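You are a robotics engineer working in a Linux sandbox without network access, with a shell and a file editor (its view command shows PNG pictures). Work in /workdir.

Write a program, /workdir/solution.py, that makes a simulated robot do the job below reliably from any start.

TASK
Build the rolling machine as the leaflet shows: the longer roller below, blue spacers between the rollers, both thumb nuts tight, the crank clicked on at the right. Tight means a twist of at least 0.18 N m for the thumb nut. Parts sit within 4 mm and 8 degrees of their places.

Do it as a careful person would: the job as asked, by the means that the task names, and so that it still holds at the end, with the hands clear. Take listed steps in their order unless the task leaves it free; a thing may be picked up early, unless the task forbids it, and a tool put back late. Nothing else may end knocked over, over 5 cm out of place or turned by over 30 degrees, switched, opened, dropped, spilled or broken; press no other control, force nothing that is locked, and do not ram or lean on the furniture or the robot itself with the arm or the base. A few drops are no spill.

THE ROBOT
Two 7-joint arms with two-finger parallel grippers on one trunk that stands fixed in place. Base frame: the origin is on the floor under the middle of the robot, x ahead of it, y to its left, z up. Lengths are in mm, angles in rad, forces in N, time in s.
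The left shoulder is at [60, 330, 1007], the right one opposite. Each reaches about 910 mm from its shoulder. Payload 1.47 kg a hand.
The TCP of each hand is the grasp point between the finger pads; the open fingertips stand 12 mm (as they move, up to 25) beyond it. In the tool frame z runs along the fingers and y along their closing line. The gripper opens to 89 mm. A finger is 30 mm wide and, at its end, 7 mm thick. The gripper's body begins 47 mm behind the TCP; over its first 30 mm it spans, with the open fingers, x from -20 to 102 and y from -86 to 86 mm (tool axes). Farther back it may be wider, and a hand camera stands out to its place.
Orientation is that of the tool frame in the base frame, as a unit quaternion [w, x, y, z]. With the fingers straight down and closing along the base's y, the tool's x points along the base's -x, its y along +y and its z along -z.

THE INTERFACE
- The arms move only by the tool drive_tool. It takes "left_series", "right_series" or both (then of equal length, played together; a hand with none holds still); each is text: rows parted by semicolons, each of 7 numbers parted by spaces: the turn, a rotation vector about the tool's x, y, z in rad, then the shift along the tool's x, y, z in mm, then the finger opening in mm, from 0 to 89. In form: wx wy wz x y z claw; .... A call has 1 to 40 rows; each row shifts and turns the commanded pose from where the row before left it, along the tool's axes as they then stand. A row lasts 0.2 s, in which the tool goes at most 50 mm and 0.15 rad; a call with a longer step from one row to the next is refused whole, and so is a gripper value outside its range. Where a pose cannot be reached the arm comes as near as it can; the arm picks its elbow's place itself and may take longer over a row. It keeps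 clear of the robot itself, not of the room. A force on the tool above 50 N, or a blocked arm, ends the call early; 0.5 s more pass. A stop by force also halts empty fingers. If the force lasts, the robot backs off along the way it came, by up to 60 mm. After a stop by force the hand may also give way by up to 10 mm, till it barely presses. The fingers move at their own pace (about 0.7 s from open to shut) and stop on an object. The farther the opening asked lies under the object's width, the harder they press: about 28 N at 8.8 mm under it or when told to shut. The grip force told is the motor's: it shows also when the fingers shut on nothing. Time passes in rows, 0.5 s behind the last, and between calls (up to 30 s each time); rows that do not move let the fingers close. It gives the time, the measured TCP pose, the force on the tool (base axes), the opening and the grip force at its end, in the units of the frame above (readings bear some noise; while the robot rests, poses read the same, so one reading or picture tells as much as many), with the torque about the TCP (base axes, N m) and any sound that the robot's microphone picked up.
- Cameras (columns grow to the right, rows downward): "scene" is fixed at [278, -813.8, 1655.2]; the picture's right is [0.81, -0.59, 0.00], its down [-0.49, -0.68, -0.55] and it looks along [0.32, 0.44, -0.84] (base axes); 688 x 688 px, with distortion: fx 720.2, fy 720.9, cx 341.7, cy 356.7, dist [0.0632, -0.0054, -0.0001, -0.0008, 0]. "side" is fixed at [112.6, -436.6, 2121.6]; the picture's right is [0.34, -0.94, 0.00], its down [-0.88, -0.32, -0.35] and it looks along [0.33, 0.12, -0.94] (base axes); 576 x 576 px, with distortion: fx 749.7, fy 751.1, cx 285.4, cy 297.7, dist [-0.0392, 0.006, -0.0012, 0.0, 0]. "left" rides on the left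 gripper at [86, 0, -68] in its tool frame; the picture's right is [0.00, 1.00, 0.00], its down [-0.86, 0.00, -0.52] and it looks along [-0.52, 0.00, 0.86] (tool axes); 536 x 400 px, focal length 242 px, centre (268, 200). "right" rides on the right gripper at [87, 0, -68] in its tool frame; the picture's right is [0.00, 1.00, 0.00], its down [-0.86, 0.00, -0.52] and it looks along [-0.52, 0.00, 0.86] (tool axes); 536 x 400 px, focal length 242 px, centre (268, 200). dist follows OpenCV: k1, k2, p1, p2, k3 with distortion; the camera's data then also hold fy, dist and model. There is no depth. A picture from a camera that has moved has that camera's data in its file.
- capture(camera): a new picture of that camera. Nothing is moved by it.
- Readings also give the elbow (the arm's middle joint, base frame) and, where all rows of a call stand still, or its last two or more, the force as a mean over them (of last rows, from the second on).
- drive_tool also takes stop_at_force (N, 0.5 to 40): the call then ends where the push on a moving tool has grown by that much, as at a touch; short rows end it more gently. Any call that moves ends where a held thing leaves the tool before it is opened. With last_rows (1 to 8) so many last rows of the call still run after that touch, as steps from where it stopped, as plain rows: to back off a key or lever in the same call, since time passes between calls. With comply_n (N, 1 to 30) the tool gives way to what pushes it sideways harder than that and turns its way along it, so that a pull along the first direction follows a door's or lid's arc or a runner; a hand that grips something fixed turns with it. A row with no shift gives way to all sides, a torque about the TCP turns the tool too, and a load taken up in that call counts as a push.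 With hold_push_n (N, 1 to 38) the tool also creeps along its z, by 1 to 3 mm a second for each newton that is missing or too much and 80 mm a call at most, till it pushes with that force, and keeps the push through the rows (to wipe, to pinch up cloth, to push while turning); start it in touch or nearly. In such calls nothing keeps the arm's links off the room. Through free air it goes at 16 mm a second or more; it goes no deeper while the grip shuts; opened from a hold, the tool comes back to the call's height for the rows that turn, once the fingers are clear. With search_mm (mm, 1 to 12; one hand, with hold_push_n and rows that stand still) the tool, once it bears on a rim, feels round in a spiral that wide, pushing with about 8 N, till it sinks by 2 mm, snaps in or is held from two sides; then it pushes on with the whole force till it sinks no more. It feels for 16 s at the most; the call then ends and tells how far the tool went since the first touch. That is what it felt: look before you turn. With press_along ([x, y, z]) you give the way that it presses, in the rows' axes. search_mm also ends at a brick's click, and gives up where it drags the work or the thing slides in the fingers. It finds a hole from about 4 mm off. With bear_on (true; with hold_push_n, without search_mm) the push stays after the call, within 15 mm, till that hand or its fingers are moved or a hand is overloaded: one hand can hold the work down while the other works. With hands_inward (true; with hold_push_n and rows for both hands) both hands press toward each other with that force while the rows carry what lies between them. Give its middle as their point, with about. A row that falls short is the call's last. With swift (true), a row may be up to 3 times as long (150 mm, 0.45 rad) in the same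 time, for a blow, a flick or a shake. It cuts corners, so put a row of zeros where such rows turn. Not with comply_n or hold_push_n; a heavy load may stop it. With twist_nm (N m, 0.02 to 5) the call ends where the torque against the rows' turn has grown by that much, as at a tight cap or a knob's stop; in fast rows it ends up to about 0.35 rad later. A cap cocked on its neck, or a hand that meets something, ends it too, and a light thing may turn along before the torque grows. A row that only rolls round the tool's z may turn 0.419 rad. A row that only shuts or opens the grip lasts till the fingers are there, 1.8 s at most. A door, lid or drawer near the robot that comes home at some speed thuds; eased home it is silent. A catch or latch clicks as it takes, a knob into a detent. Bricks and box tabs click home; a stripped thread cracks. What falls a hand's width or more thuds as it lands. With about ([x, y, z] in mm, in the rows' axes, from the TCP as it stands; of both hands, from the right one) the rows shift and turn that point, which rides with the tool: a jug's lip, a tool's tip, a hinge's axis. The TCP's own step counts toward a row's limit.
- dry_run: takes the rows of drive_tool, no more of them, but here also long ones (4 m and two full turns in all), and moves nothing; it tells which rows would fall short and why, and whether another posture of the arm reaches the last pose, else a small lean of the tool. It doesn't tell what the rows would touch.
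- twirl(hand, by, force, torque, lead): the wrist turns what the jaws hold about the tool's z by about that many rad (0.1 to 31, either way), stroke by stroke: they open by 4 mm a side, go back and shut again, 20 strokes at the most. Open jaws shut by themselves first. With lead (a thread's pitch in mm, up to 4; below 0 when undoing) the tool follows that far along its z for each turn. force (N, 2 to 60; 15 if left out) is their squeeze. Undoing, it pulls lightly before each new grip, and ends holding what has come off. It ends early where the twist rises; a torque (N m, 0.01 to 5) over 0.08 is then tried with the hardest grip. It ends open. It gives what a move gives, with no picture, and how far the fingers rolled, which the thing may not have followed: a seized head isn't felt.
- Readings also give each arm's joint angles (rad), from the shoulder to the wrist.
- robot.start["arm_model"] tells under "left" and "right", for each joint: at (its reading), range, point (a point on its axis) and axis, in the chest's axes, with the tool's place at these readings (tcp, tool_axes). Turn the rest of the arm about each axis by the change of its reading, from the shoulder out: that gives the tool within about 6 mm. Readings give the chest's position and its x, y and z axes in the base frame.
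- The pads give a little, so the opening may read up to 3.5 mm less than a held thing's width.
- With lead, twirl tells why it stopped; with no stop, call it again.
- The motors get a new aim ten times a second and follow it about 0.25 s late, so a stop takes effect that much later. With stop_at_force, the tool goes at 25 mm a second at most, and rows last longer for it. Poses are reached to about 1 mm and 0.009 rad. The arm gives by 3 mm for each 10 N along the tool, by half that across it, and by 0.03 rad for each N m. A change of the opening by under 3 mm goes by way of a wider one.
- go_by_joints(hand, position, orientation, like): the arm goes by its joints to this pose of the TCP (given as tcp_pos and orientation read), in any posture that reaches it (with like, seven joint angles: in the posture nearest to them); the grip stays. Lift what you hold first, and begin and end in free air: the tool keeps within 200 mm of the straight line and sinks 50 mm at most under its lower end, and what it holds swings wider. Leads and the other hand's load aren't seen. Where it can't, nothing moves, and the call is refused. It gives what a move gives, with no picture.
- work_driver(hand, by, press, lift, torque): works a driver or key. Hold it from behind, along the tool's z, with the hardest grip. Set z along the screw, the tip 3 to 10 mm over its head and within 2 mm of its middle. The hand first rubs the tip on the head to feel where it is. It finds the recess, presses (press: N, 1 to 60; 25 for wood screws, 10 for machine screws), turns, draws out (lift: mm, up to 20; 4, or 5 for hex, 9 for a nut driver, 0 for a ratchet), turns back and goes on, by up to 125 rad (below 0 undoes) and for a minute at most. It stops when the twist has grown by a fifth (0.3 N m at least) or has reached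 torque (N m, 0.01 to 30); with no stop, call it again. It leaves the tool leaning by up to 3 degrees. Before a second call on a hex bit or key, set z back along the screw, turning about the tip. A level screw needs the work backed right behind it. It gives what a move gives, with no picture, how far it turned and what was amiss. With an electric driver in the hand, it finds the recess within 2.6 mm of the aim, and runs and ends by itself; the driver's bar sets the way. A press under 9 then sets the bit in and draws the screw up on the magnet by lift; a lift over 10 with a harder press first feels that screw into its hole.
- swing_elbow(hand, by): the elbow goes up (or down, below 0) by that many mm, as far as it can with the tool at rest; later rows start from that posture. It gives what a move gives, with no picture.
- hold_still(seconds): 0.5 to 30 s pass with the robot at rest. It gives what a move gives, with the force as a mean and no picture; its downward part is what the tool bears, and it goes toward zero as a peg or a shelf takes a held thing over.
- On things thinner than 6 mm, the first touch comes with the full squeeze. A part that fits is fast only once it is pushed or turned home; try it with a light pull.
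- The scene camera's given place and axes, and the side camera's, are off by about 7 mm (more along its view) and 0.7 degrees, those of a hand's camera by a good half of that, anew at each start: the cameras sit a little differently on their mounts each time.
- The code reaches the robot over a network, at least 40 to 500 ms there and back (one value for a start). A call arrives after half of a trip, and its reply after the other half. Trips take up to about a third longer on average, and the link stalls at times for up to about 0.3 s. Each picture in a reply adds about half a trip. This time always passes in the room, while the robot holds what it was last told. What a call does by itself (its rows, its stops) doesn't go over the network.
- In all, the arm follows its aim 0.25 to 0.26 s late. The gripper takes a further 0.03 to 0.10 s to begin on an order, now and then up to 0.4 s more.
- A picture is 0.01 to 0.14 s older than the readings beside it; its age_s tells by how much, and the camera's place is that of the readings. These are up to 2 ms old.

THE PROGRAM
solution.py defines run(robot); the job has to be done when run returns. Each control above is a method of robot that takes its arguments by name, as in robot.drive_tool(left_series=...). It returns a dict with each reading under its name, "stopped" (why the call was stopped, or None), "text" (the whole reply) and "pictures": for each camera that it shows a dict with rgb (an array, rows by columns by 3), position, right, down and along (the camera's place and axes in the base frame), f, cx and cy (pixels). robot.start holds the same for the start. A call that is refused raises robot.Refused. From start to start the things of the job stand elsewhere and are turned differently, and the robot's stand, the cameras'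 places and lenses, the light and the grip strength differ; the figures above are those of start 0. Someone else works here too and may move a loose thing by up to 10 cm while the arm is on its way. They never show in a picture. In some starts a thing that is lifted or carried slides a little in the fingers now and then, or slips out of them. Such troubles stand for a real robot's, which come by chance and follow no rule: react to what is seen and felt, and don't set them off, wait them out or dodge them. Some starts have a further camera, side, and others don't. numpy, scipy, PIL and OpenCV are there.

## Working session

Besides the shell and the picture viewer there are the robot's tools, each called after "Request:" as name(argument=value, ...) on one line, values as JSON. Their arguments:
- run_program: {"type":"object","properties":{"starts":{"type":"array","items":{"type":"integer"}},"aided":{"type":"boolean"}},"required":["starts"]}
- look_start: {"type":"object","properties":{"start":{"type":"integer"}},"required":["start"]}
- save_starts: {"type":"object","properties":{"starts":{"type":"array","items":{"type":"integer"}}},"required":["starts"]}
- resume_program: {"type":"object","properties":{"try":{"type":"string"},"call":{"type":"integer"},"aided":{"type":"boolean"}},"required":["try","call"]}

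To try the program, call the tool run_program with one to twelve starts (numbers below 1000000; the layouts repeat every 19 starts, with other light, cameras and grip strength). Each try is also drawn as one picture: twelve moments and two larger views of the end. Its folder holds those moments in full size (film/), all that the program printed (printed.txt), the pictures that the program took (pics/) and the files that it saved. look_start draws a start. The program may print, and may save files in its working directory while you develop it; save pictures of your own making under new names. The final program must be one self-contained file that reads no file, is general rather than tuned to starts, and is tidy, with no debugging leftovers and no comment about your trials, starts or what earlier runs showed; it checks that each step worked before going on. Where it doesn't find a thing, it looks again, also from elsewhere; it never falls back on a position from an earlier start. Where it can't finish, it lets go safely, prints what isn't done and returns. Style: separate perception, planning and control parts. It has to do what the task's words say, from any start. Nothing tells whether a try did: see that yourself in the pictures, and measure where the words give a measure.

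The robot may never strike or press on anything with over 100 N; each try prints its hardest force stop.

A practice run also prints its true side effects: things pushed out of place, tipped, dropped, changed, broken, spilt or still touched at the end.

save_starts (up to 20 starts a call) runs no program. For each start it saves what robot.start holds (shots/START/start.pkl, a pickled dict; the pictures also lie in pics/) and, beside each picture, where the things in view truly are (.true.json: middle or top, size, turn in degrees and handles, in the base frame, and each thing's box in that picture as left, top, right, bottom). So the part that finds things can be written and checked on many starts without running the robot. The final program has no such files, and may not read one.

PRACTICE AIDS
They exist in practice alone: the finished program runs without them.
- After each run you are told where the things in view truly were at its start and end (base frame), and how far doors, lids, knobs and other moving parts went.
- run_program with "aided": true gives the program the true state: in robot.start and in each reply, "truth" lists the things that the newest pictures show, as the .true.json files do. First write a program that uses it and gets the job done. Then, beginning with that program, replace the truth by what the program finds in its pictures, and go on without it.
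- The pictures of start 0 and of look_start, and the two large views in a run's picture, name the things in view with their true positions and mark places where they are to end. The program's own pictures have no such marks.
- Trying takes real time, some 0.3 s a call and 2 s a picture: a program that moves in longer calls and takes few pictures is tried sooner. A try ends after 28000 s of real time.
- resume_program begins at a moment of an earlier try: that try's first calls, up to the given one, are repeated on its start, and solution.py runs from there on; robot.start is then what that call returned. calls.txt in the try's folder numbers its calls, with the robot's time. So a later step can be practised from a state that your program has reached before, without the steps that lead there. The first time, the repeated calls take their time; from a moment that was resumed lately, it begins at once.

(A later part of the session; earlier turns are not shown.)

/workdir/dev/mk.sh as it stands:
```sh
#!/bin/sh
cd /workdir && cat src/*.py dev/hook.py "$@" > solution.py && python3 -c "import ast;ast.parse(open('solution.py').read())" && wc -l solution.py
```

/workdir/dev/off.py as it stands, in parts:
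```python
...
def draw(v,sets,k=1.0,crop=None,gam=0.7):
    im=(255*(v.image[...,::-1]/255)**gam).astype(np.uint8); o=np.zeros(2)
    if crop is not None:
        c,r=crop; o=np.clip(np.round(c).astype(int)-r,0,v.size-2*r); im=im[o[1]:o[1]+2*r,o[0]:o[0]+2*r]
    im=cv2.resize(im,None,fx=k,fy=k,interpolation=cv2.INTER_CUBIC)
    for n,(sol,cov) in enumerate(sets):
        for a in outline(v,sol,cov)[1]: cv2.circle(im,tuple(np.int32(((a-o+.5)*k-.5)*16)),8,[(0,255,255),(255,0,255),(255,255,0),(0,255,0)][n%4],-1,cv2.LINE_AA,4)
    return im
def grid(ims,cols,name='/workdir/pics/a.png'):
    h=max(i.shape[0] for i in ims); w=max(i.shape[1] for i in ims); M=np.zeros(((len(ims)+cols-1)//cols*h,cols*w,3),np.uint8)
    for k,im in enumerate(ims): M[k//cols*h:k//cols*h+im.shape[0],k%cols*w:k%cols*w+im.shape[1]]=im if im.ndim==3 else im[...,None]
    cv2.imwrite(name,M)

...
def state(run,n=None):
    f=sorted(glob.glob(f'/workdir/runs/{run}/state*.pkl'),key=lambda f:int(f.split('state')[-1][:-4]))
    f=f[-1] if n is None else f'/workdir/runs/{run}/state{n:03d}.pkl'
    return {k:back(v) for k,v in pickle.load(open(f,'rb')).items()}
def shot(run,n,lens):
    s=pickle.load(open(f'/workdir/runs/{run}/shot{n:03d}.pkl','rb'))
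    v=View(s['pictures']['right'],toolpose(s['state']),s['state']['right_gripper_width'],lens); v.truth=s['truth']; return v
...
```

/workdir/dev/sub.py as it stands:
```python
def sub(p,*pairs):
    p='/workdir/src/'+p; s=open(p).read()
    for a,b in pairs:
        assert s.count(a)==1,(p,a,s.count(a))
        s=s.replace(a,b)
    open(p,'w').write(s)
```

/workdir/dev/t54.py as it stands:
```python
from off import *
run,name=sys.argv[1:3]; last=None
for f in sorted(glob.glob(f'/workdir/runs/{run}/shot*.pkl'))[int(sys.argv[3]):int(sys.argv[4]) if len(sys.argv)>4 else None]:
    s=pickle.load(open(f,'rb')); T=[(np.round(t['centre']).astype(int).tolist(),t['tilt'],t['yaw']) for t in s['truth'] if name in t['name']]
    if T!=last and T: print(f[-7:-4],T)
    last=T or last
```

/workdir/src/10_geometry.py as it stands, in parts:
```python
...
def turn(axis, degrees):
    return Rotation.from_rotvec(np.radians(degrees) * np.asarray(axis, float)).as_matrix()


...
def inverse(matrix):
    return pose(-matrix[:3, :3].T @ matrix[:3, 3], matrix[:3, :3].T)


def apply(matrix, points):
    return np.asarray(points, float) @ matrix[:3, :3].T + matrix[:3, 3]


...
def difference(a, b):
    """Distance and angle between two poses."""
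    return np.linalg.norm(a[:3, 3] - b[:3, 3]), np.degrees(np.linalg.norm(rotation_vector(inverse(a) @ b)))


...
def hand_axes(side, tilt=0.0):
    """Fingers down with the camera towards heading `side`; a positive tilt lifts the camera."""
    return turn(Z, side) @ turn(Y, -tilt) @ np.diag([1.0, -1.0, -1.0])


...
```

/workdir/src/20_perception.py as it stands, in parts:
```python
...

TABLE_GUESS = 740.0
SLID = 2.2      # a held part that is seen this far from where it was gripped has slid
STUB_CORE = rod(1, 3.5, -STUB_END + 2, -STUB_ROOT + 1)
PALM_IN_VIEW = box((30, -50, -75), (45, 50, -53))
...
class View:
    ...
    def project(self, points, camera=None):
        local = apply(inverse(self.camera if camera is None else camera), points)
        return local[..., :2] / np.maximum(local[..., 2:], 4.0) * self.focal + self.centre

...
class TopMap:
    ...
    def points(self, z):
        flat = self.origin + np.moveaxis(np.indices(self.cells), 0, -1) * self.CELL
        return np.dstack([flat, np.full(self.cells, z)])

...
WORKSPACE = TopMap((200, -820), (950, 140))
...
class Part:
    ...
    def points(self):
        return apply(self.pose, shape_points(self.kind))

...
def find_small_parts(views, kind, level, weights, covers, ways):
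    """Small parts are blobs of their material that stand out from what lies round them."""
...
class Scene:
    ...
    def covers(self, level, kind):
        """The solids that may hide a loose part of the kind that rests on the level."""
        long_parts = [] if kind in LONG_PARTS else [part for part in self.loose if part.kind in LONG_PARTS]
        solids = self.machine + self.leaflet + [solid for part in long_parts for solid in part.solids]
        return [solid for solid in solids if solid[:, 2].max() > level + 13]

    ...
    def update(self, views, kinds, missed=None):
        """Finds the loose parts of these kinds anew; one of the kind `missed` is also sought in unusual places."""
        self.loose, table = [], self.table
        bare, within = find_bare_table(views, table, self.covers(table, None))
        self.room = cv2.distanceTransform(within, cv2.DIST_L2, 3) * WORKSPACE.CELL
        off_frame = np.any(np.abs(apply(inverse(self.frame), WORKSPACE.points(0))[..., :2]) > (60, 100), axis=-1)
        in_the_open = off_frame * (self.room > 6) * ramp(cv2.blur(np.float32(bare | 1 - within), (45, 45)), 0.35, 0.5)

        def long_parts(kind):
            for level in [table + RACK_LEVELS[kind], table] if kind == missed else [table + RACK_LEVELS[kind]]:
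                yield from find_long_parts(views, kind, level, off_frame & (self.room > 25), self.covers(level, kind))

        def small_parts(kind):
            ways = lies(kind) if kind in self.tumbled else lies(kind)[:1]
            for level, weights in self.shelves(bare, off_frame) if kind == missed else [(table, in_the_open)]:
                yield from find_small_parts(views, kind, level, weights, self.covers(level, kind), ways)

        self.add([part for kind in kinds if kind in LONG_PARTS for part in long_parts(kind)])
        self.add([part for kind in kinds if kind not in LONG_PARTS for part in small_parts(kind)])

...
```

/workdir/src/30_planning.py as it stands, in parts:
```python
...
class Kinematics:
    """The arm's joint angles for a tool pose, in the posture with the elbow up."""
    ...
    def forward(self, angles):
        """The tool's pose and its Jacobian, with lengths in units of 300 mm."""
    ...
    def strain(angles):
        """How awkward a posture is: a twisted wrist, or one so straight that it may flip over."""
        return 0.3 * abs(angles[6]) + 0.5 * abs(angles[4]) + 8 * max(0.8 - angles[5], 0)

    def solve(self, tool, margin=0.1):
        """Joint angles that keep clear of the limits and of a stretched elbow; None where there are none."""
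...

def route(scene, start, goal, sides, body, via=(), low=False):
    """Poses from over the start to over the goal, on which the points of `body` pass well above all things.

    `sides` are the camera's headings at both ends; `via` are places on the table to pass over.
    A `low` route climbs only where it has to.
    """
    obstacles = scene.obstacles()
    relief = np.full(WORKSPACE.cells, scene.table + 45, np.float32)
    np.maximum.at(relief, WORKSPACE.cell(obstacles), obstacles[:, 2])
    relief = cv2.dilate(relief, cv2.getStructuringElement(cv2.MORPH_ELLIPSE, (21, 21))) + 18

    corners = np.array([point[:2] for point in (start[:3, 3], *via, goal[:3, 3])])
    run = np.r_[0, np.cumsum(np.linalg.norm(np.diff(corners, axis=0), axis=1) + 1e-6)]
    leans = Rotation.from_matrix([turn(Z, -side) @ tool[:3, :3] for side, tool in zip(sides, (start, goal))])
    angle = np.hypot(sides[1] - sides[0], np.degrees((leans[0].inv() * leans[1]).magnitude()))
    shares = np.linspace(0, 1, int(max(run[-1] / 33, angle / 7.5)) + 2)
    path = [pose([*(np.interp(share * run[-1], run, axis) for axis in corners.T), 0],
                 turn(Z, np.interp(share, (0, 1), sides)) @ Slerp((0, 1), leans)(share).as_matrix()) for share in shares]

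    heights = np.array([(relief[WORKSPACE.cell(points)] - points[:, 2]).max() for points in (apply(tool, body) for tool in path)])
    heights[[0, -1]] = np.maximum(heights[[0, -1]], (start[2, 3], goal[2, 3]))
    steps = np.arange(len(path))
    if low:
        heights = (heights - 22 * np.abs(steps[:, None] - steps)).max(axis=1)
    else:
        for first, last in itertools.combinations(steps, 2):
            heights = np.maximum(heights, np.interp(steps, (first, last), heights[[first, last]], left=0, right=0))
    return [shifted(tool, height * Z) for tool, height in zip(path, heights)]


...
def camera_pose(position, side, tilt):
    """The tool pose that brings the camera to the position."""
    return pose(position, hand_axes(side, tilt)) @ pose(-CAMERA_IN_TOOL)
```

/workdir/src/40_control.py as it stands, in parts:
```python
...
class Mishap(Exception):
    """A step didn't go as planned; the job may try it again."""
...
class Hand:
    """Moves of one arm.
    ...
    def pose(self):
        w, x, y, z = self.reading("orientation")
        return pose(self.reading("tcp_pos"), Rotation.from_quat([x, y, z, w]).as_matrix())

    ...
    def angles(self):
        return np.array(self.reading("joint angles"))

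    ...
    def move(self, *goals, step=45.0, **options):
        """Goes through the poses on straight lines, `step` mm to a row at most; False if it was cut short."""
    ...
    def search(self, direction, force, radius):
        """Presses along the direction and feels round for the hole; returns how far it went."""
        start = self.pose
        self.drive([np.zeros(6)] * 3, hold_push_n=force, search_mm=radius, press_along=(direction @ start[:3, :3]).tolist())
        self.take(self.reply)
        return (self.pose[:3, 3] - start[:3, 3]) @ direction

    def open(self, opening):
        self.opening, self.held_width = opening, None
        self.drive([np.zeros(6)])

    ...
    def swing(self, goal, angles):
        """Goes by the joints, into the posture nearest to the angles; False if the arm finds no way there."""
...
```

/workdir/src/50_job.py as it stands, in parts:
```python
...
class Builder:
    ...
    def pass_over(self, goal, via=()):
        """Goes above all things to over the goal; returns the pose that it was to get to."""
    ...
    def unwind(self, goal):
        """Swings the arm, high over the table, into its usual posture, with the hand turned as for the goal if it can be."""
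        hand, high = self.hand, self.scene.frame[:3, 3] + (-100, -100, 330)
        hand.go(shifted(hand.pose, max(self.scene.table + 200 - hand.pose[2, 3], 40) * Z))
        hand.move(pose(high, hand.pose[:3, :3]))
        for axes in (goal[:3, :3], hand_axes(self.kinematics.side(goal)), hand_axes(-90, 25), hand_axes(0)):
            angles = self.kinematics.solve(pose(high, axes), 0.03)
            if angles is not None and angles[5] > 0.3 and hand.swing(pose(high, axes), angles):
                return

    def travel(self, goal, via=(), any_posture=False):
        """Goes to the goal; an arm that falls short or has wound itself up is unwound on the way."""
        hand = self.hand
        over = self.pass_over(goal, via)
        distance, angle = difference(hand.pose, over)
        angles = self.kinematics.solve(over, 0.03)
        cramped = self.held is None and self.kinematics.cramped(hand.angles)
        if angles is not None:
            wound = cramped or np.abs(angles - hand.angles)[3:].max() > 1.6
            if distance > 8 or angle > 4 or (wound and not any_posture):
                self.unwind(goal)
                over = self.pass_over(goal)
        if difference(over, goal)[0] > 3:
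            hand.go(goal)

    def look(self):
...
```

View /workdir/start0/pics/000_side.png

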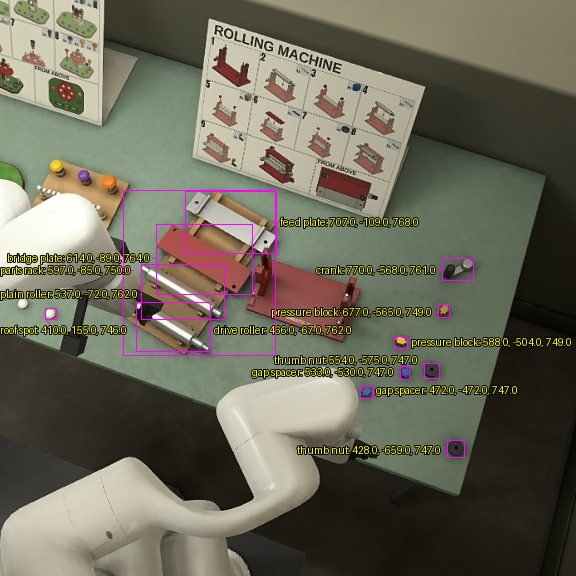

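```bash
cd /workdir && cp -r src src_v4 && python3 - <<'E'
import sys; sys.path.insert(0,'dev')
from sub import sub
sub('20_perception.py',
('''        off_frame = np.any(np.abs(apply(inverse(self.frame), WORKSPACE.points(0))[..., :2]) > (60, 100), axis=-1)
''','''        from_frame = apply(inverse(self.frame), WORKSPACE.points(0))[..., :2]
        off_frame, ours = np.any(np.abs(from_frame) > (60, 100), axis=-1), from_frame[..., 1] < KIT_ENDS
'''),
('''find_small_parts(views, kind, level, weights, self.covers(level, kind), ways)''','''find_small_parts(views, kind, level, weights * ours, self.covers(level, kind), ways)'''),
('''TABLE_GUESS = 740.0
''','''TABLE_GUESS = 740.0
KIT_ENDS = 320      # this far left of the frame; the small things beyond the rack belong to another kit
'''))
sub('30_planning.py',
('''        """How awkward a posture is: a twisted wrist, or one so straight that it may flip over."""
        return 0.3 * abs(angles[6]) + 0.5 * abs(angles[4]) + 8 * max(0.8 - angles[5], 0)
''','''        """How awkward a posture is: a folded elbow, a twisted wrist, or one so straight that it may flip over."""
        return (0.3 * abs(angles[6]) + 0.5 * abs(angles[4]) + 8 * max(0.8 - angles[5], 0)
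                + 20 * (max(0.3 - angles[5], 0) + max(angles[3] - 2.7, 0)))

    def joint_path(self, start, goal):
        """Tool poses that lead the joints evenly from one posture to another."""
        count = int(np.abs(goal - start).sum() / 0.1) + 2
        return [self.forward(angles)[0] for angles in np.linspace(start, goal, count)]
'''),
('''def route(scene, start, goal, sides, body, via=(), low=False):''',
'''def leg(corners, sides, leans):
    """Poses along the corners on the level z = 0, in which the hand's side and lean change evenly."""
    corners, leans = np.array([corner[:2] for corner in corners]), Rotation.from_matrix(leans)
    run = np.r_[0, np.cumsum(np.linalg.norm(np.diff(corners, axis=0), axis=1) + 1e-6)]
    angle = np.hypot(sides[1] - sides[0], np.degrees((leans[0].inv() * leans[1]).magnitude()))
    return [pose([*(np.interp(share * run[-1], run, axis) for axis in corners.T), 0],
                 turn(Z, np.interp(share, (0, 1), sides)) @ Slerp((0, 1), leans)(share).as_matrix())
            for share in np.linspace(0, 1, int(max(run[-1] / 33, angle / 7.5)) + 2)]


def route(scene, start, goal, sides, body, via=(), low=False):'''),
('''    corners = np.array([point[:2] for point in (start[:3, 3], *via, goal[:3, 3])])
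    run = np.r_[0, np.cumsum(np.linalg.norm(np.diff(corners, axis=0), axis=1) + 1e-6)]
    leans = Rotation.from_matrix([turn(Z, -side) @ tool[:3, :3] for side, tool in zip(sides, (start, goal))])
    angle = np.hypot(sides[1] - sides[0], np.degrees((leans[0].inv() * leans[1]).magnitude()))
    shares = np.linspace(0, 1, int(max(run[-1] / 33, angle / 7.5)) + 2)
    path = [pose([*(np.interp(share * run[-1], run, axis) for axis in corners.T), 0],
                 turn(Z, np.interp(share, (0, 1), sides)) @ Slerp((0, 1), leans)(share).as_matrix()) for share in shares]
''','''    leans = [turn(Z, -side) @ tool[:3, :3] for side, tool in zip(sides, (start, goal))]
    # Turning a strongly tilted hand may flip the wrist, so it is turned with the fingers down.
    turning = [hand_axes(0) if abs(sides[1] - sides[0]) > 25 and lean[2, 2] > -0.8 else lean for lean in leans]
    path = [*leg([start[:3, 3]] * 2, [sides[0]] * 2, [leans[0], turning[0]])[:-2],
            *leg([start[:3, 3], *via, goal[:3, 3]], sides, turning),
            *leg([goal[:3, 3]] * 2, [sides[1]] * 2, [turning[1], leans[1]])[2:]]
'''))
E
grep -n "forward" src/*.py; cat t37.py 2>/dev/null || cat dev/t37.py
```

```text
src/30_planning.py:16:    def forward(self, angles):
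src/30_planning.py:49:        return [self.forward(angles)[0] for angles in np.linspace(start, goal, count)]
src/30_planning.py:59:            reached, jacobian = self.forward(angles)
from t29 import *
for run in sys.argv[1:]:
    st=state(run,min(int(f.split('state')[-1][:-4]) for f in glob.glob(f'/workdir/runs/{run}/state*.pkl'))); sc=scene_of(st); kin=st['kinematics']; out=[]; t0=time.time()
    for kind,end in STEPS:
        ps=sc.loose_of(kind)
        if not ps: out.append('NONE '+kind); sc.built.append(Part(kind,sc.frame@seat(kind,end))); continue
        p=ps[0]; pl=Planner(kin,sc,p); plan=pl.fitting(end)
        if plan is None:
            mv=pl.moving()
            out.append(f'{kind[:5]}: MOVE '+('NONE' if mv is None else f'c{mv.grip.cost:.1f} w{mv.grip.width}'))
            if mv: sc.loose.remove(p); p=mv.rest; sc.loose.append(p); plan=Planner(kin,sc,p).fitting(end); out[-1]+=' ok' if plan else ' THEN NONE'
        else:
            t=sc.frame@plan.target@plan.grip.tool
            out.append(f'{kind[:2]} {(kin.side(t)):.0f}'+(f' c{plan.grip.cost:.1f}' if 'plate' in kind else ''))
        sc.loose.remove(p); sc.built.append(Part(kind,sc.frame@seat(kind,end)))
    print(run[4:],' | '.join(out),round(time.time()-t0,1),flush=True)
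```

```bash
cd /workdir && python3 - <<'E'
import sys; sys.path.insert(0,'dev')
from sub import sub
sub('30_planning.py',
('''    def joint_path(self, start, goal):
        """Tool poses that lead the joints evenly from one posture to another."""
        count = int(np.abs(goal - start).sum() / 0.1) + 2
        return [self.forward(angles)[0] for angles in np.linspace(start, goal, count)]
''','''    def righting(self, angles):
        """Tool poses that lead the wrist alone from these angles to its usual ones."""
        return [self.forward(each)[0] for each in np.linspace(angles, np.r_[angles[:4], self.USUAL[4:]], 36)]
'''))
sub('50_job.py',
('''hand.swing(pose(high, axes), angles):
                return
''','''hand.swing(pose(high, axes), angles):
                return
        hand.move(*self.kinematics.righting(hand.angles))
'''),
('''                over = self.pass_over(goal)
        if difference(over, goal)[0] > 3:''','''                over = self.pass_over(goal)
                if difference(hand.pose, over)[0] > 20:
                    raise Mishap("the arm doesn't get there")
        if difference(over, goal)[0] > 3:'''))
E
cat > dev/flip.py <<'E'

def _run(robot):
    hand=Hand(robot,'right'); kin=Kinematics(robot.start,'right')
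    left = Hand(robot, "left"); left.move(pose((330, 300, 1120), left.pose[:3, :3]))
    first=camera_pose((540,-440,1120),0,30); hand.swing(first,kin.solve(first))
    for q in ([-1.2,0.7,0.9,1.4,-2.6,-1.3,1.4],[-0.5,0.3,0.2,1.3,2.7,-1.4,-0.9],[-0.3,0.2,0.1,1.4,3.0,-1.5,2.5]):
        q=np.array(q)
        path=[kin.forward(a)[0] for a in np.linspace(hand.angles,q,36)]
        print('minz',min(p[2,3] for p in path), 'maxx',max(p[0,3] for p in path))
        if not hand.swing(kin.forward(q)[0],q): hand.move(*path)
        print('at',hand.angles.round(1),hand.pose[:3,3])
        path=kin.righting(hand.angles)
        hand.move(*path); print('righted',hand.angles.round(1),hand.pose[:3,3],difference(hand.pose,path[-1]),'minz',min(p[2,3] for p in path))
E
sh dev/mk.sh dev/flip.py; OMP_NUM_THREADS=1 timeout 500 python3 t37.py 018_start25 018_start28 018_start31 018_start33 018_start34 018_start35 018_start36 018_start37 014_start0 2>&1 | tail -12; ls runs | grep 014
```

```text
1963 solution.py
python3.13: can't open file '/workdir/t37.py': [Errno 2] No such file or directory
014_start16
014_start17
014_start19
014_start20
014_start21
014_start22
014_start23
014_start24
```

Request:
run_program(starts=[1], aided=true)

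```text
start 1: the program ran to its end; ended at 55 s after 9 calls; force stops 0; side effects: none; picture: runs/021_start1/film.png
truly, at the start (base frame, mm): drive roller middle [503.0, -32.0, 762.0], turned 171.0 degrees; plain roller middle [573.0, -34.0, 762.0], turned 171.0 degrees; bridge plate middle [651.0, -47.0, 764.0], turned -99.0 degrees; feed plate middle [745.0, -62.0, 768.0], turned -99.0 degrees; gap spacer middle [462.0, -512.0, 747.0], turned -121.0 degrees; pressure block middle [526.0, -431.0, 749.0], turned 23.0 degrees; gap spacer middle [407.0, -522.0, 747.0], turned -120.0 degrees; pressure block middle [765.0, -356.0, 749.0], turned -143.0 degrees; crank middle [614.0, -555.0, 761.0], turned 139.0 degrees; thumb nut middle [539.0, -478.0, 747.0], turned -73.0 degrees; thumb nut middle [538.0, -602.0, 747.0], turned -175.0 degrees; roof spot middle [410.0, 155.0, 746.0], turned -90.0 degrees; chimney middle [555.0, 148.0, 771.0], turned -90.0 degrees; roof spot middle [470.0, 155.0, 746.0], turned -90.0 degrees; parts rack middle [634.0, -44.0, 750.0], turned -99.0 degrees; window panel middle [565.0, 179.0, 767.0], turned -90.0 degrees
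truly, at the end (base frame, mm): drive roller middle [503.0, -32.0, 762.0], turned 171.0 degrees; plain roller middle [573.0, -34.0, 762.0], turned 171.0 degrees; bridge plate middle [651.0, -47.0, 764.0], turned -99.0 degrees; feed plate middle [745.0, -62.0, 768.0], turned -99.0 degrees; gap spacer middle [462.0, -512.0, 747.0], turned -121.0 degrees; pressure block middle [526.0, -431.0, 749.0], turned 23.0 degrees; gap spacer middle [407.0, -522.0, 747.0], turned -120.0 degrees; pressure block middle [765.0, -356.0, 749.0], turned -143.0 degrees; crank middle [614.0, -555.0, 761.0], turned 139.0 degrees; thumb nut middle [539.0, -478.0, 747.0], turned -73.0 degrees; thumb nut middle [538.0, -602.0, 747.0], turned -175.0 degrees; roof spot middle [410.0, 275.0, 746.0], turned -90.0 degrees; roof spot middle [410.0, 215.0, 746.0], turned -90.0 degrees; roof spot middle [470.0, 275.0, 746.0], turned -90.0 degrees; roof spot middle [470.0, 215.0, 746.0], turned -90.0 degrees; roof spot middle [410.0, 155.0, 746.0], turned -90.0 degrees
minz 1018.3358237963203 maxx 707.6606704706032
at [-1.2  0.7  0.8  1.4 -2.5 -1.3  1.4] [ 524.3 -415.6 1070.3]
righted [-1.4  1.   1.3  1.4 -0.6  1.1  0.3] [ 661.7 -619.3  982.5] (np.float64(1.9752924828664704), np.float64(0.2816806767649457)) minz 981.1480887914847
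minz 982.2599096355015 maxx 786.9110798770396
at [-0.5  0.3  0.2  1.3  2.7 -1.4 -0.9] [ 444.8 -573.6 1103.7]
righted [-0.1  0.3 -0.3  1.3  0.2  1.  -0.1] [ 698.6 -541.7 1170.6] (np.float64(1.4914517945237122), np.float64(0.18985182224550354)) minz 1103.9789306721634
minz 1102.5064036113122 maxx 761.437357627231
at [-0.3  0.2  0.1  1.4  3.  -1.5  2.5] [ 433.2 -444.9 1102.9]
righted [-0.1  0.2 -0.2  1.4  0.1  1.  -0. ] [ 692.4 -464.1 1178.6] (np.float64(1.394615012327582), np.float64(0.11682385149283324)) minz 1102.2294560018147
```

```bash
cd /workdir/dev && (OMP_NUM_THREADS=1 timeout 550 python3 t37.py 018_start25 018_start28 018_start31 018_start33 018_start34 018_start35 018_start36 018_start37 > /tmp/a1 2>&1 &  OMP_NUM_THREADS=1 timeout 550 python3 t37.py 014_start19 014_start20 014_start21 014_start22 014_start23 014_start24 020_start7 020_start10 015_start27 015_start30 015_start32 > /tmp/a2 2>&1; wait); cat /tmp/a1 /tmp/a2; ls ../runs | grep 015
```

```text
start25 dr -90 | sp -0 | sp -0 | pl 90 | pr -0 | press: MOVE c0.0 w23.800000000000068 ok | br 90 c0.0 | th 30 | th -0 | fe -0 c0.0 | cr -90 10.9
start28 dr -90 | sp -0 | sp -0 | pl 90 | pr -0 | pr -0 | br 90 c0.0 | th 30 | th -0 | fe -0 c0.0 | crank: MOVE c0.0 w22.000000000000114 ok 9.1
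start31 dr -90 | sp -0 | sp -0 | pl 90 | pr -0 | pr -0 | br 90 c0.0 | th -0 | th -0 | fe -0 c0.0 | crank: MOVE c0.0 w22.000000000000057 ok 9.4
start33 dr -90 | sp 0 | sp 0 | pl 90 | press: MOVE c0.0 w23.800000000000068 ok | press: MOVE c2.0 w23.80000000000001 ok | br 90 c0.0 | th 0 | th 0 | fe 0 c0.0 | crank: MOVE c0.0 w22.0 ok 15.3
start34 dr -90 | sp -0 | sp -0 | pl 90 | pr -0 | pr -0 | br 90 c0.0 | th 30 | th -0 | fe -0 c0.0 | crank: MOVE c0.0 w22.0 ok 9.0
start35 dr -90 | sp 0 | sp 0 | pl 90 | pr 0 | pr 0 | br 90 c0.0 | th 30 | th 0 | fe 0 c0.0 | crank: MOVE c1.0 w21.999999999999886 ok 9.3
start36 dr -90 | sp -0 | sp -0 | pl 90 | pr -0 | pr -0 | br 90 c0.0 | th -0 | th -0 | fe -0 c0.0 | crank: MOVE c1.0 w21.999999999999886 ok 10.5
start37 dr -90 | sp 0 | sp 0 | pl 90 | pr 0 | pr 0 | br 90 c0.0 | th 30 | th 0 | fe 0 c0.0 | crank: MOVE c0.0 w21.999999999999886 ok 9.6
start19 dr -90 | sp 0 | sp 0 | pl 90 | pr 0 | pr 0 | br 90 c0.0 | th 0 | th 0 | fe 0 c0.0 | crank: MOVE c1.0 w21.999999999999886 ok 12.6
start20 dr -90 | sp 0 | sp 0 | pl 90 | pr 0 | pr 0 | br 90 c0.0 | th 0 | th 0 | fe 0 c0.0 | crank: MOVE c0.0 w21.999999999999996 ok 9.4
start21 dr -90 | sp 0 | space: MOVE c0.0 w23.800000000000068 ok | pl 90 | pr 0 | pr 0 | br 90 c0.0 | th 30 | th 0 | fe 0 c0.0 | crank: MOVE c1.5 w17.59999999999991 ok 16.9
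start22 dr -90 | sp -0 | sp -0 | pl 90 | pr -0 | pr -0 | br 90 c0.0 | th -0 | th -0 | fe -0 c0.0 | crank: MOVE c0.0 w22.000000000000114 ok 9.4
start23 dr -90 | sp -0 | sp -0 | pl 90 | pr -0 | pr -0 | br 90 c1.0 | th -0 | th -0 | fe -0 c1.0 | crank: MOVE c1.0 w22.0 ok 14.8
start24 dr 90 | sp 0 | sp 0 | pl 90 | pr 0 | pr 0 | br 90 c0.0 | th 0 | th 0 | fe 0 c0.0 | cr -90 3.6
start7 dr -90 | sp 0 | space: MOVE c0.0 w23.800000000000068 ok | pl 90 | pr 0 | pr 0 | br 90 c0.0 | th 30 | th 0 | fe 0 c0.0 | cr -90 9.7
start10 dr -90 | sp 0 | sp 0 | pl -90 | pr 0 | pr 0 | br -90 c0.0 | th 0 | th 0 | fe 0 c0.0 | cr -90 3.2
start27 dr -90 | sp 0 | sp 0 | pl 90 | pr 0 | pr 0 | br 90 c0.0 | th 30 | th 0 | fe 0 c0.0 | cr -90 3.9
start30 dr -90 | sp -0 | sp -0 | pl 90 | pr -0 | pr -0 | br 90 c0.0 | th -0 | th -0 | fe -0 c0.0 | crank: MOVE c0.0 w22.000000000000057 ok 8.9
start32 dr -90 | sp -0 | sp -0 | pl 90 | pr -0 | pr -0 | br 90 c0.0 | th 30 | th -0 | fe -0 c0.0 | crank: MOVE c0.0 w22.0 ok 8.5
015_start25
015_start27
015_start28
015_start30
015_start31
015_start32
015_start33
015_start34
```

```bash
cd /workdir && sh dev/mk.sh dev/scatter.py
```

```text
1987 solution.py
```

Request:
run_program(starts=[1,10,3,13], aided=true)

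```text
start 1: the program ran to its end; ended at 1474 s after 558 calls; force stops 0; side effects: none; picture: runs/022_start1/film.png
truly, at the start (base frame, mm): drive roller middle [503.0, -32.0, 762.0], turned 171.0 degrees; plain roller middle [573.0, -34.0, 762.0], turned 171.0 degrees; bridge plate middle [651.0, -47.0, 764.0], turned -99.0 degrees; feed plate middle [745.0, -62.0, 768.0], turned -99.0 degrees; gap spacer middle [462.0, -512.0, 747.0], turned -121.0 degrees; pressure block middle [526.0, -431.0, 749.0], turned 23.0 degrees; gap spacer middle [407.0, -522.0, 747.0], turned -120.0 degrees; pressure block middle [765.0, -356.0, 749.0], turned -143.0 degrees; crank middle [614.0, -555.0, 761.0], turned 139.0 degrees; thumb nut middle [539.0, -478.0, 747.0], turned -73.0 degrees; thumb nut middle [538.0, -602.0, 747.0], turned -175.0 degrees; roof spot middle [410.0, 155.0, 746.0], turned -90.0 degrees; chimney middle [555.0, 148.0, 771.0], turned -90.0 degrees; roof spot middle [470.0, 155.0, 746.0], turned -90.0 degrees; parts rack middle [634.0, -44.0, 750.0], turned -99.0 degrees; window panel middle [565.0, 179.0, 767.0], turned -90.0 degrees
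truly, at the end (base frame, mm): drive roller middle [610.0, -308.0, 810.0], turned -180.0 degrees; plain roller middle [609.0, -299.0, 840.0], turned 0.0 degrees; bridge plate middle [610.0, -301.0, 871.0], turned -90.0 degrees; feed plate middle [557.0, -300.0, 826.0], turned -90.0 degrees; gap spacer middle [610.0, -383.0, 825.0], turned -90.0 degrees; pressure block middle [610.0, -217.0, 856.0], turned 90.0 degrees; gap spacer middle [610.0, -217.0, 825.0], turned -90.0 degrees; pressure block middle [610.0, -383.0, 856.0], turned 90.0 degrees; crank middle [610.0, -417.0, 789.0], turned 180.0 degrees; thumb nut middle [629.0, -217.0, 882.0], turned -74.0 degrees; thumb nut middle [591.0, -383.0, 882.0], turned -31.0 degrees; roof spot middle [410.0, 275.0, 746.0], turned -90.0 degrees; roof spot middle [410.0, 215.0, 746.0], turned -90.0 degrees; roof spot middle [470.0, 275.0, 746.0], turned -90.0 degrees; roof spot middle [470.0, 215.0, 746.0], turned -90.0 degrees; roof spot middle [410.0, 155.0, 746.0], turned -90.0 degrees
The left pressure block: none is known that can be taken.
The crank: none is known that can be taken.
The machine is built.

start 10: the program ran to its end; ended at 2026 s after 699 calls; force stops 0; side effects: none; picture: runs/022_start10/film.png
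truly, at the start (base frame, mm): drive roller middle [363.0, -144.0, 762.0], turned -172.0 degrees; plain roller middle [431.0, -124.0, 762.0], turned -172.0 degrees; bridge plate middle [509.0, -113.0, 764.0], turned -82.0 degrees; feed plate middle [603.0, -100.0, 768.0], turned -82.0 degrees; gap spacer middle [383.0, -487.0, 747.0], turned -63.0 degrees; pressure block middle [351.0, -300.0, 749.0], turned -158.0 degrees; gap spacer middle [465.0, -652.0, 747.0], turned -112.0 degrees; pressure block middle [422.0, -287.0, 749.0], turned -71.0 degrees; crank middle [734.0, -583.0, 761.0], turned -16.0 degrees; thumb nut middle [469.0, -597.0, 747.0], turned -87.0 degrees; thumb nut middle [479.0, -529.0, 747.0], turned -94.0 degrees; parts rack middle [492.0, -116.0, 750.0], turned -82.0 degrees; chimney middle [505.0, 98.0, 771.0], turned -90.0 degrees; roof spot middle [420.0, 105.0, 746.0], turned -90.0 degrees; window panel middle [515.0, 129.0, 767.0], turned -90.0 degrees; picket fence middle [585.0, 116.0, 772.0], turned -90.0 degrees
truly, at the end (base frame, mm): drive roller middle [560.0, -360.0, 810.0], turned -180.0 degrees; plain roller middle [560.0, -351.0, 840.0], turned -180.0 degrees; bridge plate middle [560.0, -350.0, 871.0], turned 90.0 degrees; feed plate middle [507.0, -350.0, 826.0], turned -90.0 degrees; gap spacer middle [560.0, -267.0, 825.0], turned -90.0 degrees; pressure block middle [560.0, -267.0, 856.0], turned -90.0 degrees; gap spacer middle [560.0, -433.0, 825.0], turned -90.0 degrees; pressure block middle [559.0, -406.0, 755.0], turned 31.0 degrees; crank middle [463.0, -506.0, 752.0], turned 173.0 degrees; thumb nut middle [553.0, -292.0, 762.0], turned 70.0 degrees; thumb nut middle [579.0, -267.0, 882.0], turned -111.0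 degrees; roof spot middle [360.0, 225.0, 746.0], turned -90.0 degrees; roof spot middle [420.0, 225.0, 746.0], turned -90.0 degrees; door panel middle [515.0, 229.0, 776.0], turned -90.0 degrees; roof spot middle [360.0, 165.0, 746.0], turned -90.0 degrees; roof spot middle [420.0, 165.0, 746.0], turned -90.0 degrees
The left pressure block: none is known that can be taken.
The right pressure block: none is known that can be taken.
The right pressure block: none is known that can be taken.
The right pressure block: none is known that can be taken.
The right pressure block: none is known that can be taken.
The right pressure block: none is known that can be taken.
The right pressure block: none is known that can be taken.
The right pressure block: none is known that can be taken.
The right pressure block: none is known that can be taken.
IMPASSE the right pressure block can't be fitted
The right thumb nut: none is known that can be taken.
IMPASSE no thumb nut is found
The feed plate: it slipped out of the fingers.
The crank: none is known that can be taken.
IMPASSE no crank is found
The machine is built.

start 3: the program ran to its end; ended at 1726 s after 781 calls; force stops 0; side effects: none; picture: runs/022_start3/film.png
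truly, at the start (base frame, mm): drive roller middle [436.0, -70.0, 762.0], turned -164.0 degrees; plain roller middle [500.0, -42.0, 762.0], turned -164.0 degrees; bridge plate middle [576.0, -20.0, 764.0], turned -74.0 degrees; feed plate middle [668.0, 6.0, 768.0], turned -74.0 degrees; gap spacer middle [406.0, -420.0, 747.0], turned 63.0 degrees; pressure block middle [552.0, -453.0, 749.0], turned -47.0 degrees; gap spacer middle [343.0, -515.0, 747.0], turned -124.0 degrees; pressure block middle [548.0, -535.0, 749.0], turned 131.0 degrees; crank middle [692.0, -443.0, 761.0], turned -120.0 degrees; thumb nut middle [472.0, -496.0, 747.0], turned -95.0 degrees; thumb nut middle [460.0, -544.0, 747.0], turned -101.0 degrees; parts rack middle [560.0, -25.0, 750.0], turned -74.0 degrees; chimney middle [505.0, 148.0, 771.0], turned -90.0 degrees; roof spot middle [360.0, 155.0, 746.0], turned -90.0 degrees; roof spot middle [420.0, 155.0, 746.0], turned -90.0 degrees; window panel middle [515.0, 179.0, 767.0], turned -90.0 degrees
truly, at the end (base frame, mm): drive roller middle [560.0, -308.0, 810.0], turned 180.0 degrees; plain roller middle [560.0, -300.0, 840.0], turned 0.0 degrees; bridge plate middle [561.0, -301.0, 871.0], turned -90.0 degrees; feed plate middle [508.0, -300.0, 826.0], turned -90.0 degrees; gap spacer middle [560.0, -383.0, 825.0], turned 90.0 degrees; pressure block middle [560.0, -217.0, 856.0], turned -90.0 degrees; gap spacer middle [560.0, -217.0, 825.0], turned -90.0 degrees; pressure block middle [560.0, -383.0, 857.0], turned -90.0 degrees; crank middle [559.0, -417.0, 789.0], turned 180.0 degrees; thumb nut middle [597.0, -345.0, 755.0], turned -112.0 degrees; thumb nut middle [579.0, -217.0, 882.0], turned 10.0 degrees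; roof spot middle [360.0, 275.0, 746.0], turned -90.0 degrees; roof spot middle [360.0, 215.0, 746.0], turned -90.0 degrees; roof spot middle [420.0, 275.0, 746.0], turned -90.0 degrees; door panel middle [515.0, 279.0, 776.0], turned -90.0 degrees; roof spot middle [420.0, 215.0, 746.0], turned -90.0 degrees
The left pressure block: the hand met something.
The right pressure block: it slipped out of the fingers.
The right pressure block: it slipped out of the fingers.
The right thumb nut: none is known that can be taken.
The right thumb nut: none is known that can be taken.
The right thumb nut: none is known that can be taken.
The right thumb nut: none is known that can be taken.
The right thumb nut: none is known that can be taken.
The right thumb nut: none is known that can be taken.
The right thumb nut: none is known that can be taken.
The right thumb nut: none is known that can be taken.
IMPASSE the right thumb nut can't be fitted
The crank: none is known that can be taken.
The machine is built.

start 13: the program ran to its end; ended at 1402 s after 574 calls; force stops 0; side effects: none; picture: runs/022_start13/film.png
truly, at the start (base frame, mm): drive roller middle [427.0, 28.0, 762.0], turned 159.0 degrees; plain roller middle [496.0, 12.0, 762.0], turned 159.0 degrees; bridge plate middle [570.0, -16.0, 764.0], turned -111.0 degrees; feed plate middle [658.0, -50.0, 768.0], turned -111.0 degrees; gap spacer middle [453.0, -390.0, 747.0], turned -68.0 degrees; pressure block middle [725.0, -462.0, 749.0], turned 92.0 degrees; gap spacer middle [405.0, -379.0, 747.0], turned -134.0 degrees; pressure block middle [439.0, -275.0, 749.0], turned -177.0 degrees; crank middle [643.0, -477.0, 761.0], turned -58.0 degrees; thumb nut middle [354.0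, -579.0, 747.0], turned -116.0 degrees; thumb nut middle [438.0, -513.0, 747.0], turned 82.0 degrees
truly, at the end (base frame, mm): drive roller middle [560.0, -258.0, 810.0], turned 180.0 degrees; plain roller middle [560.0, -249.0, 840.0], turned 0.0 degrees; bridge plate middle [560.0, -249.0, 871.0], turned -90.0 degrees; feed plate middle [507.0, -250.0, 826.0], turned -90.0 degrees; gap spacer middle [560.0, -333.0, 825.0], turned 90.0 degrees; pressure block middle [560.0, -333.0, 856.0], turned 90.0 degrees; gap spacer middle [560.0, -167.0, 825.0], turned -90.0 degrees; pressure block middle [560.0, -167.0, 857.0], turned 90.0 degrees; crank middle [560.0, -367.0, 789.0], turned 180.0 degrees; thumb nut middle [541.0, -333.0, 882.0], turned -15.0 degrees; thumb nut middle [579.0, -167.0, 882.0], turned 160.0 degrees; roof spot middle [360.0, 325.0, 746.0], turned -90.0 degrees; roof spot middle [360.0, 265.0, 746.0], turned -90.0 degrees; roof spot middle [420.0, 325.0, 746.0], turned -90.0 degrees; roof spot middle [420.0, 265.0, 746.0], turned -90.0 degrees; roof spot middle [360.0, 205.0, 746.0], turned -90.0 degrees
The left pressure block: none is known that can be taken.
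The right thumb nut: none is known that can be taken.
The crank: none is known that can be taken.
The machine is built.
```

```bash
cd /workdir && python3 - <<'E'
import glob,re,numpy as np
for f in sorted(glob.glob('runs/01[1-58]_*/log.txt')):
    t=open(f).read()
    m=re.search(r'^frame <\[\s*([-\d.]+)\s+([-\d.]+)',t,re.M)
    if not m: continue
    fr=np.array([float(m[1]),float(m[2])]); out=[]
    L=t.split('\n'); last=None
    for i,l in enumerate(L):
        p=re.match(r' +#\d+ \w+ .* t [\d.]+ \(([-\d.]+) ([-\d.]+) ([-\d.]+)\)',l)
        if p: last=np.array([float(p[1]),float(p[2]),float(p[3])])
        if l.startswith('MISHAP') and ('slipped' in l or 'slid' in l):
            s=next((x for x in L[i:i+80] if x.startswith('survey')),'')
            P=[(np.array(list(map(float,q.split())))-[*fr,740]).round().astype(int).tolist() for q in re.findall(r'<\[([^\]]*)\]',s)]
            out.append(f"   {l[7:40]} at {(last-[*fr,740]).round().astype(int).tolist()} -> {P[:3] if 'slipped' in l else ''}")
    print(f[5:-8], 'BUILT' if 'built' in open(f.replace('log.txt','printed.txt')).read() else 'FAIL'); 
    if out: print('\n'.join(out))
E
```

```text
011_start10 FAIL
   spacer 1 it slipped out of the fi at [-2, 83, 196] -> [[-94, -301, 0], [-208, 50, 0], [-138, 62, 0]]
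   spacer 1 it slipped out of the fi at [-94, -302, 56] -> [[-96, -302, 0], [-208, 50, 0], [-138, 63, 0]]
011_start11 BUILT
011_start12 BUILT
011_start13 BUILT
011_start14 BUILT
011_start15 FAIL
011_start16 FAIL
   spacer 1 it slipped out of the fi at [0, 83, 194] -> [[-61, -165, -1], [-175, -307, 0], [106, 183, 19]]
   spacer 1 it slipped out of the fi at [-114, -77, 144] -> [[106, 183, 20], [-169, -71, 0], [-175, -307, 0]]
011_start17 FAIL
   pressure block -1 it slipped out  at [-2, -81, 203] -> [[-183, -281, 1], [-48, 221, 20], [-72, -250, 1]]
011_start18 BUILT
011_start7 FAIL
011_start8 BUILT
011_start9 BUILT
013_start10 BUILT
013_start15 BUILT
013_start16 FAIL
013_start17 FAIL
   crank 0 it slipped out of the fin at [-7, -232, 91] -> [[42, -124, 12]]
013_start18 BUILT
013_start7 BUILT
014_start16 BUILT
   pressure block 1 it slipped out o at [0, 82, 151] -> []
014_start17 BUILT
   crank 0 it slipped out of the fin at [-38, -239, 90] -> [[116, -367, 12]]
014_start19 BUILT
   spacer 1 it slipped out of the fi at [-116, 41, 119] -> [[-138, -172, 0], [-130, -98, 1]]
   pressure block -1 it slipped out  at [66, -265, 57] -> [[69, -264, 0]]
014_start20 BUILT
   spacer -1 it slipped out of the f at [-1, -83, 151] -> []
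014_start21 BUILT
014_start22 BUILT
014_start23 BUILT
014_start24 BUILT
   spacer 1 it slipped out of the fi at [0, 82, 151] -> [[-59, -187, 0]]
   pressure block -1 it has slid in  at [-2, -82, 183] -> 
015_start25 BUILT
015_start27 BUILT
015_start28 FAIL
   pressure block -1 it slipped out  at [-157, 96, 87] -> [[-87, 48, 6]]
015_start30 FAIL
   pressure block -1 it slipped out  at [-11, -78, 196] -> [[-84, -28, 0]]
   pressure block -1 it slipped out  at [-79, -204, 94] -> [[-80, -73, 0]]
015_start31 BUILT
015_start32 FAIL
   pressure block -1 it slipped out  at [-53, -58, 175] -> [[-93, -38, 0]]
   thumb nut 1 it slipped out of the at [-123, -126, 93] -> [[-174, -255, 1], [-122, -263, 1]]
   crank 0 it slipped out of the fin at [-1, -154, 139] -> [[-13, -199, 11]]
015_start33 FAIL
   pressure block -1 it slipped out  at [0, -87, 196] -> [[20, -178, 0]]
   crank 0 it slipped out of the fin at [-37, -241, 88] -> [[-66, -134, 12]]
015_start34 BUILT
018_start25 BUILT
018_start28 BUILT
   feed plate 0 it slipped out of th at [-68, -66, 152] -> []
   crank 0 it slipped out of the fin at [-2, -155, 154] -> [[81, -197, 11]]
018_start31 BUILT
018_start33 BUILT
018_start34 BUILT
018_start35 BUILT
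018_start36 BUILT
018_start37 BUILT
```

```bash
cd /workdir && awk '/SCATTERED crank/{f=1} f' runs/022_start10/log.txt | grep -vE "SHOW|drive_tool" | cut -c1-200 | head -40; grep -E "^parts" runs/022_start10/log.txt | cut -c1-300
```

```text
SCATTERED crank [ -21.37 -173.08] 879.60
MARK 653
STEP (crank 0)
MISHAP crank 0 none is known that can be taken
      #656 SHOT 197
      #658 SHOT 198
      #660 SHOT 199
      #662 SHOT 200
      #664 SHOT 201
      #666 SHOT 202
      #668 SHOT 203
survey ()
      #670 SHOT 204
      #672 SHOT 205
      #674 SHOT 206
      #676 SHOT 207
      #678 SHOT 208
      #680 SHOT 209
survey ()
      #684 go_by_joints 1  t 1973.70 (459.20 -450.80 1070.40) F (-0.50 -0.40 -0.30) M (-0.01 -0.03 0.00) w 88.50 0.10 q [-0.1 -0.3  0.   2.1 -0.4  1.3  1.6]  
      #686 SHOT 210
      #688 SHOT 211
      #690 SHOT 212
      #692 SHOT 213
      #694 SHOT 214
      #696 SHOT 215
      #698 SHOT 216
survey ()
IMPASSE no crank is found
parts ((bridge plate <[ 508.1 -113.8  760. ] [0.  0.  8.1]> 0.77) (drive roller <[ 360.1 -134.9  761.6] [0.  0.  8.1]> 0.68) (feed plate <[ 601.9 -100.4  759.6] [0.  0.  8.1]> 0.59) (plain roller <[ 428.9 -124.4  760.6] [  -0.    -0.  -171.9]> 0.54) (spacer <[ 382.5 -488.   739.9] [ 0.   0.  27.1]> 
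```

```bash
cd /workdir && python3 dev/t54.py 022_start10 crank 196 216; python3 dev/t54.py 022_start10 "thumb nut" 196 216; python3 - <<'E'
exec(open('/workdir/dev/off.py').read())
S=state('022_start10'); 
ims=[]
for n in (198,199,200,208,209,212):
    v=shot('022_start10',n,S['lens']); ims.append(draw(v,[],k=2,crop=(v.project(np.array([463,-506,750.])),110)))
grid(ims,3)
E
cat dev/t56.py dev/t55.py
```

```text
196 [([734, -583, 761], 0, -16.0)]
197 [([463, -506, 752], 155, 173.0)]
196 [([553, -292, 762], 90, 70.0), ([579, -267, 882], 0, -111.0)]
# all recorded surveys: place and lie
from t55 import *
import re
def surveys(run):
    shots=[];kind=None;out=[];cur=None
    for l in open(f'/workdir/runs/{run}/log.txt'):
        m=re.search(r'SHOT (\d+)',l)
        if m: shots.append(int(m[1]))
        m=re.match(r'STEP \((.*) -?\d\)',l)
        if m: kind=m[1]
        if l.startswith('survey'):
            if cur is not None and shots[-1]-cur[1][-1] in (6,7) and len(cur[1])<20 and not other: cur[1].extend(range(cur[1][-1]+1,shots[-1]+1))
            else: cur=(kind,shots[-7:]); out.append(cur)
            other=False
        elif l.startswith(('MISHAP','  plan','STEP')): other=True
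    return out
def lie_of(p):
    return ['end','side','up' if p.pose[2,2]>0 or p.kind in SLIDERS else 'down'][np.abs(p.pose[2,:3]).argmax()] if p.kind in SLIDERS or abs(p.pose[2,2])>.9 else 'side'
def true_lie(t):
    n={'gap spacer':'spacer'}.get(t['name'],t['name']); a=t['tilt']; h=t['foot_top_z'][1]-t['foot_top_z'][0]
    if a<10: return 'up'
    if a>170: return 'up' if n in SLIDERS else 'down'
    if abs(a-90)>10: return f'leaning{a}'
    return 'end' if n in SLIDERS and h>21 else 'side'
def mid(p): c=np.concatenate(p.solids); return (c.min(0)+c.max(0))/2
def judge(sc,T,kind):
    out=[];used=[]
    for t in T:
        n={'gap spacer':'spacer'}.get(t['name'],t['name'])
        if n!=kind or any(p.kind==n and np.linalg.norm(mid(p)-t['centre'])<12 for p in sc.built): continue
        m=[p for p in sc.loose if p.kind==n and np.linalg.norm(mid(p)-t['centre'])<12]; used+=m
        loc=apply(inverse(sc.frame),t['centre']).round().astype(int).tolist()
        out.append((f'{m[0].support:.2f} d{np.linalg.norm(mid(m[0])-t["centre"]):.0f} {lie_of(m[0])}'+('' if lie_of(m[0])==true_lie(t) else f' WRONG({true_lie(t)}) {loc}')) if m else f'MISSED {loc} {true_lie(t)}')
    f=[(apply(inverse(sc.frame),p.foot).round().tolist(),round(float(p.support),2)) for p in sc.loose if p.kind==kind and p not in used]
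    return ' ; '.join(out)+(f' FALSE {f}' if f else '')
if __name__=='__main__':
  for run in sys.argv[1:]:
    seen_crank=[]
    for kind,ns in surveys(run):
        if kind in LONG_PARTS or (kind=="crank" and len(seen_crank)>0): continue
        seen_crank+=[1]*(kind=="crank")
        st=state_before(run,ns[0]); sc=scene_of(st); sc.tumbled.add(kind); V=[shot(run,n,st['lens']) for n in ns[:13]]
        if not sc.leaflet: continue
        T=tall(V); t0=time.time()
        for k in (7,13):
            sc.update(V[:k],{a for a,_ in STEPS[len(sc.built):]},kind); r=judge(sc,T,kind)
            if 'MISSED' not in r or len(V)<13: break
        print(f'{run}:{ns[0]} n{k} {kind[:5]} {r} ({time.time()-t0:.0f}s)',flush=True)
from t29 import *
def state_before(run,shotno):
    import re
    last=None
    for l in open(f'/workdir/runs/{run}/log.txt'):
        if l.startswith('MARK'): last=int(l.split()[1])
        m=re.search(r'SHOT (\d+)',l)
        if m and int(m[1])>=shotno: break
    return state(run,last)
if __name__=='__main__':
  ims=[]
  for run,n0,xyz in (('016_start5',115,(557,-324,755)),('016_start9',67,(496,-366,747))):
    st=state_before(run,n0); sc=scene_of(st); V=[shot(run,n,st['lens']) for n in range(n0,n0+20)]
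    print([t for t in tall(V) if 'nut' in t['name']])
    for v in V:
        p=np.array(xyz,float)
        if v.shows(p):
            im=draw(v,[],2.5,(v.project(p),40)); lk=v.likeness('black'); o=np.clip(np.round(v.project(p)).astype(int)-40,0,v.size-80)
            ims.append(np.vstack([im,cv2.cvtColor(cv2.resize(np.uint8(255*lk[o[1]:o[1]+80,o[0]:o[0]+80]),(200,200)),cv2.COLOR_GRAY2BGR)]))
    while len(ims)%10: ims.append(np.zeros((400,200,3),np.uint8))
  grid(ims,10)
```

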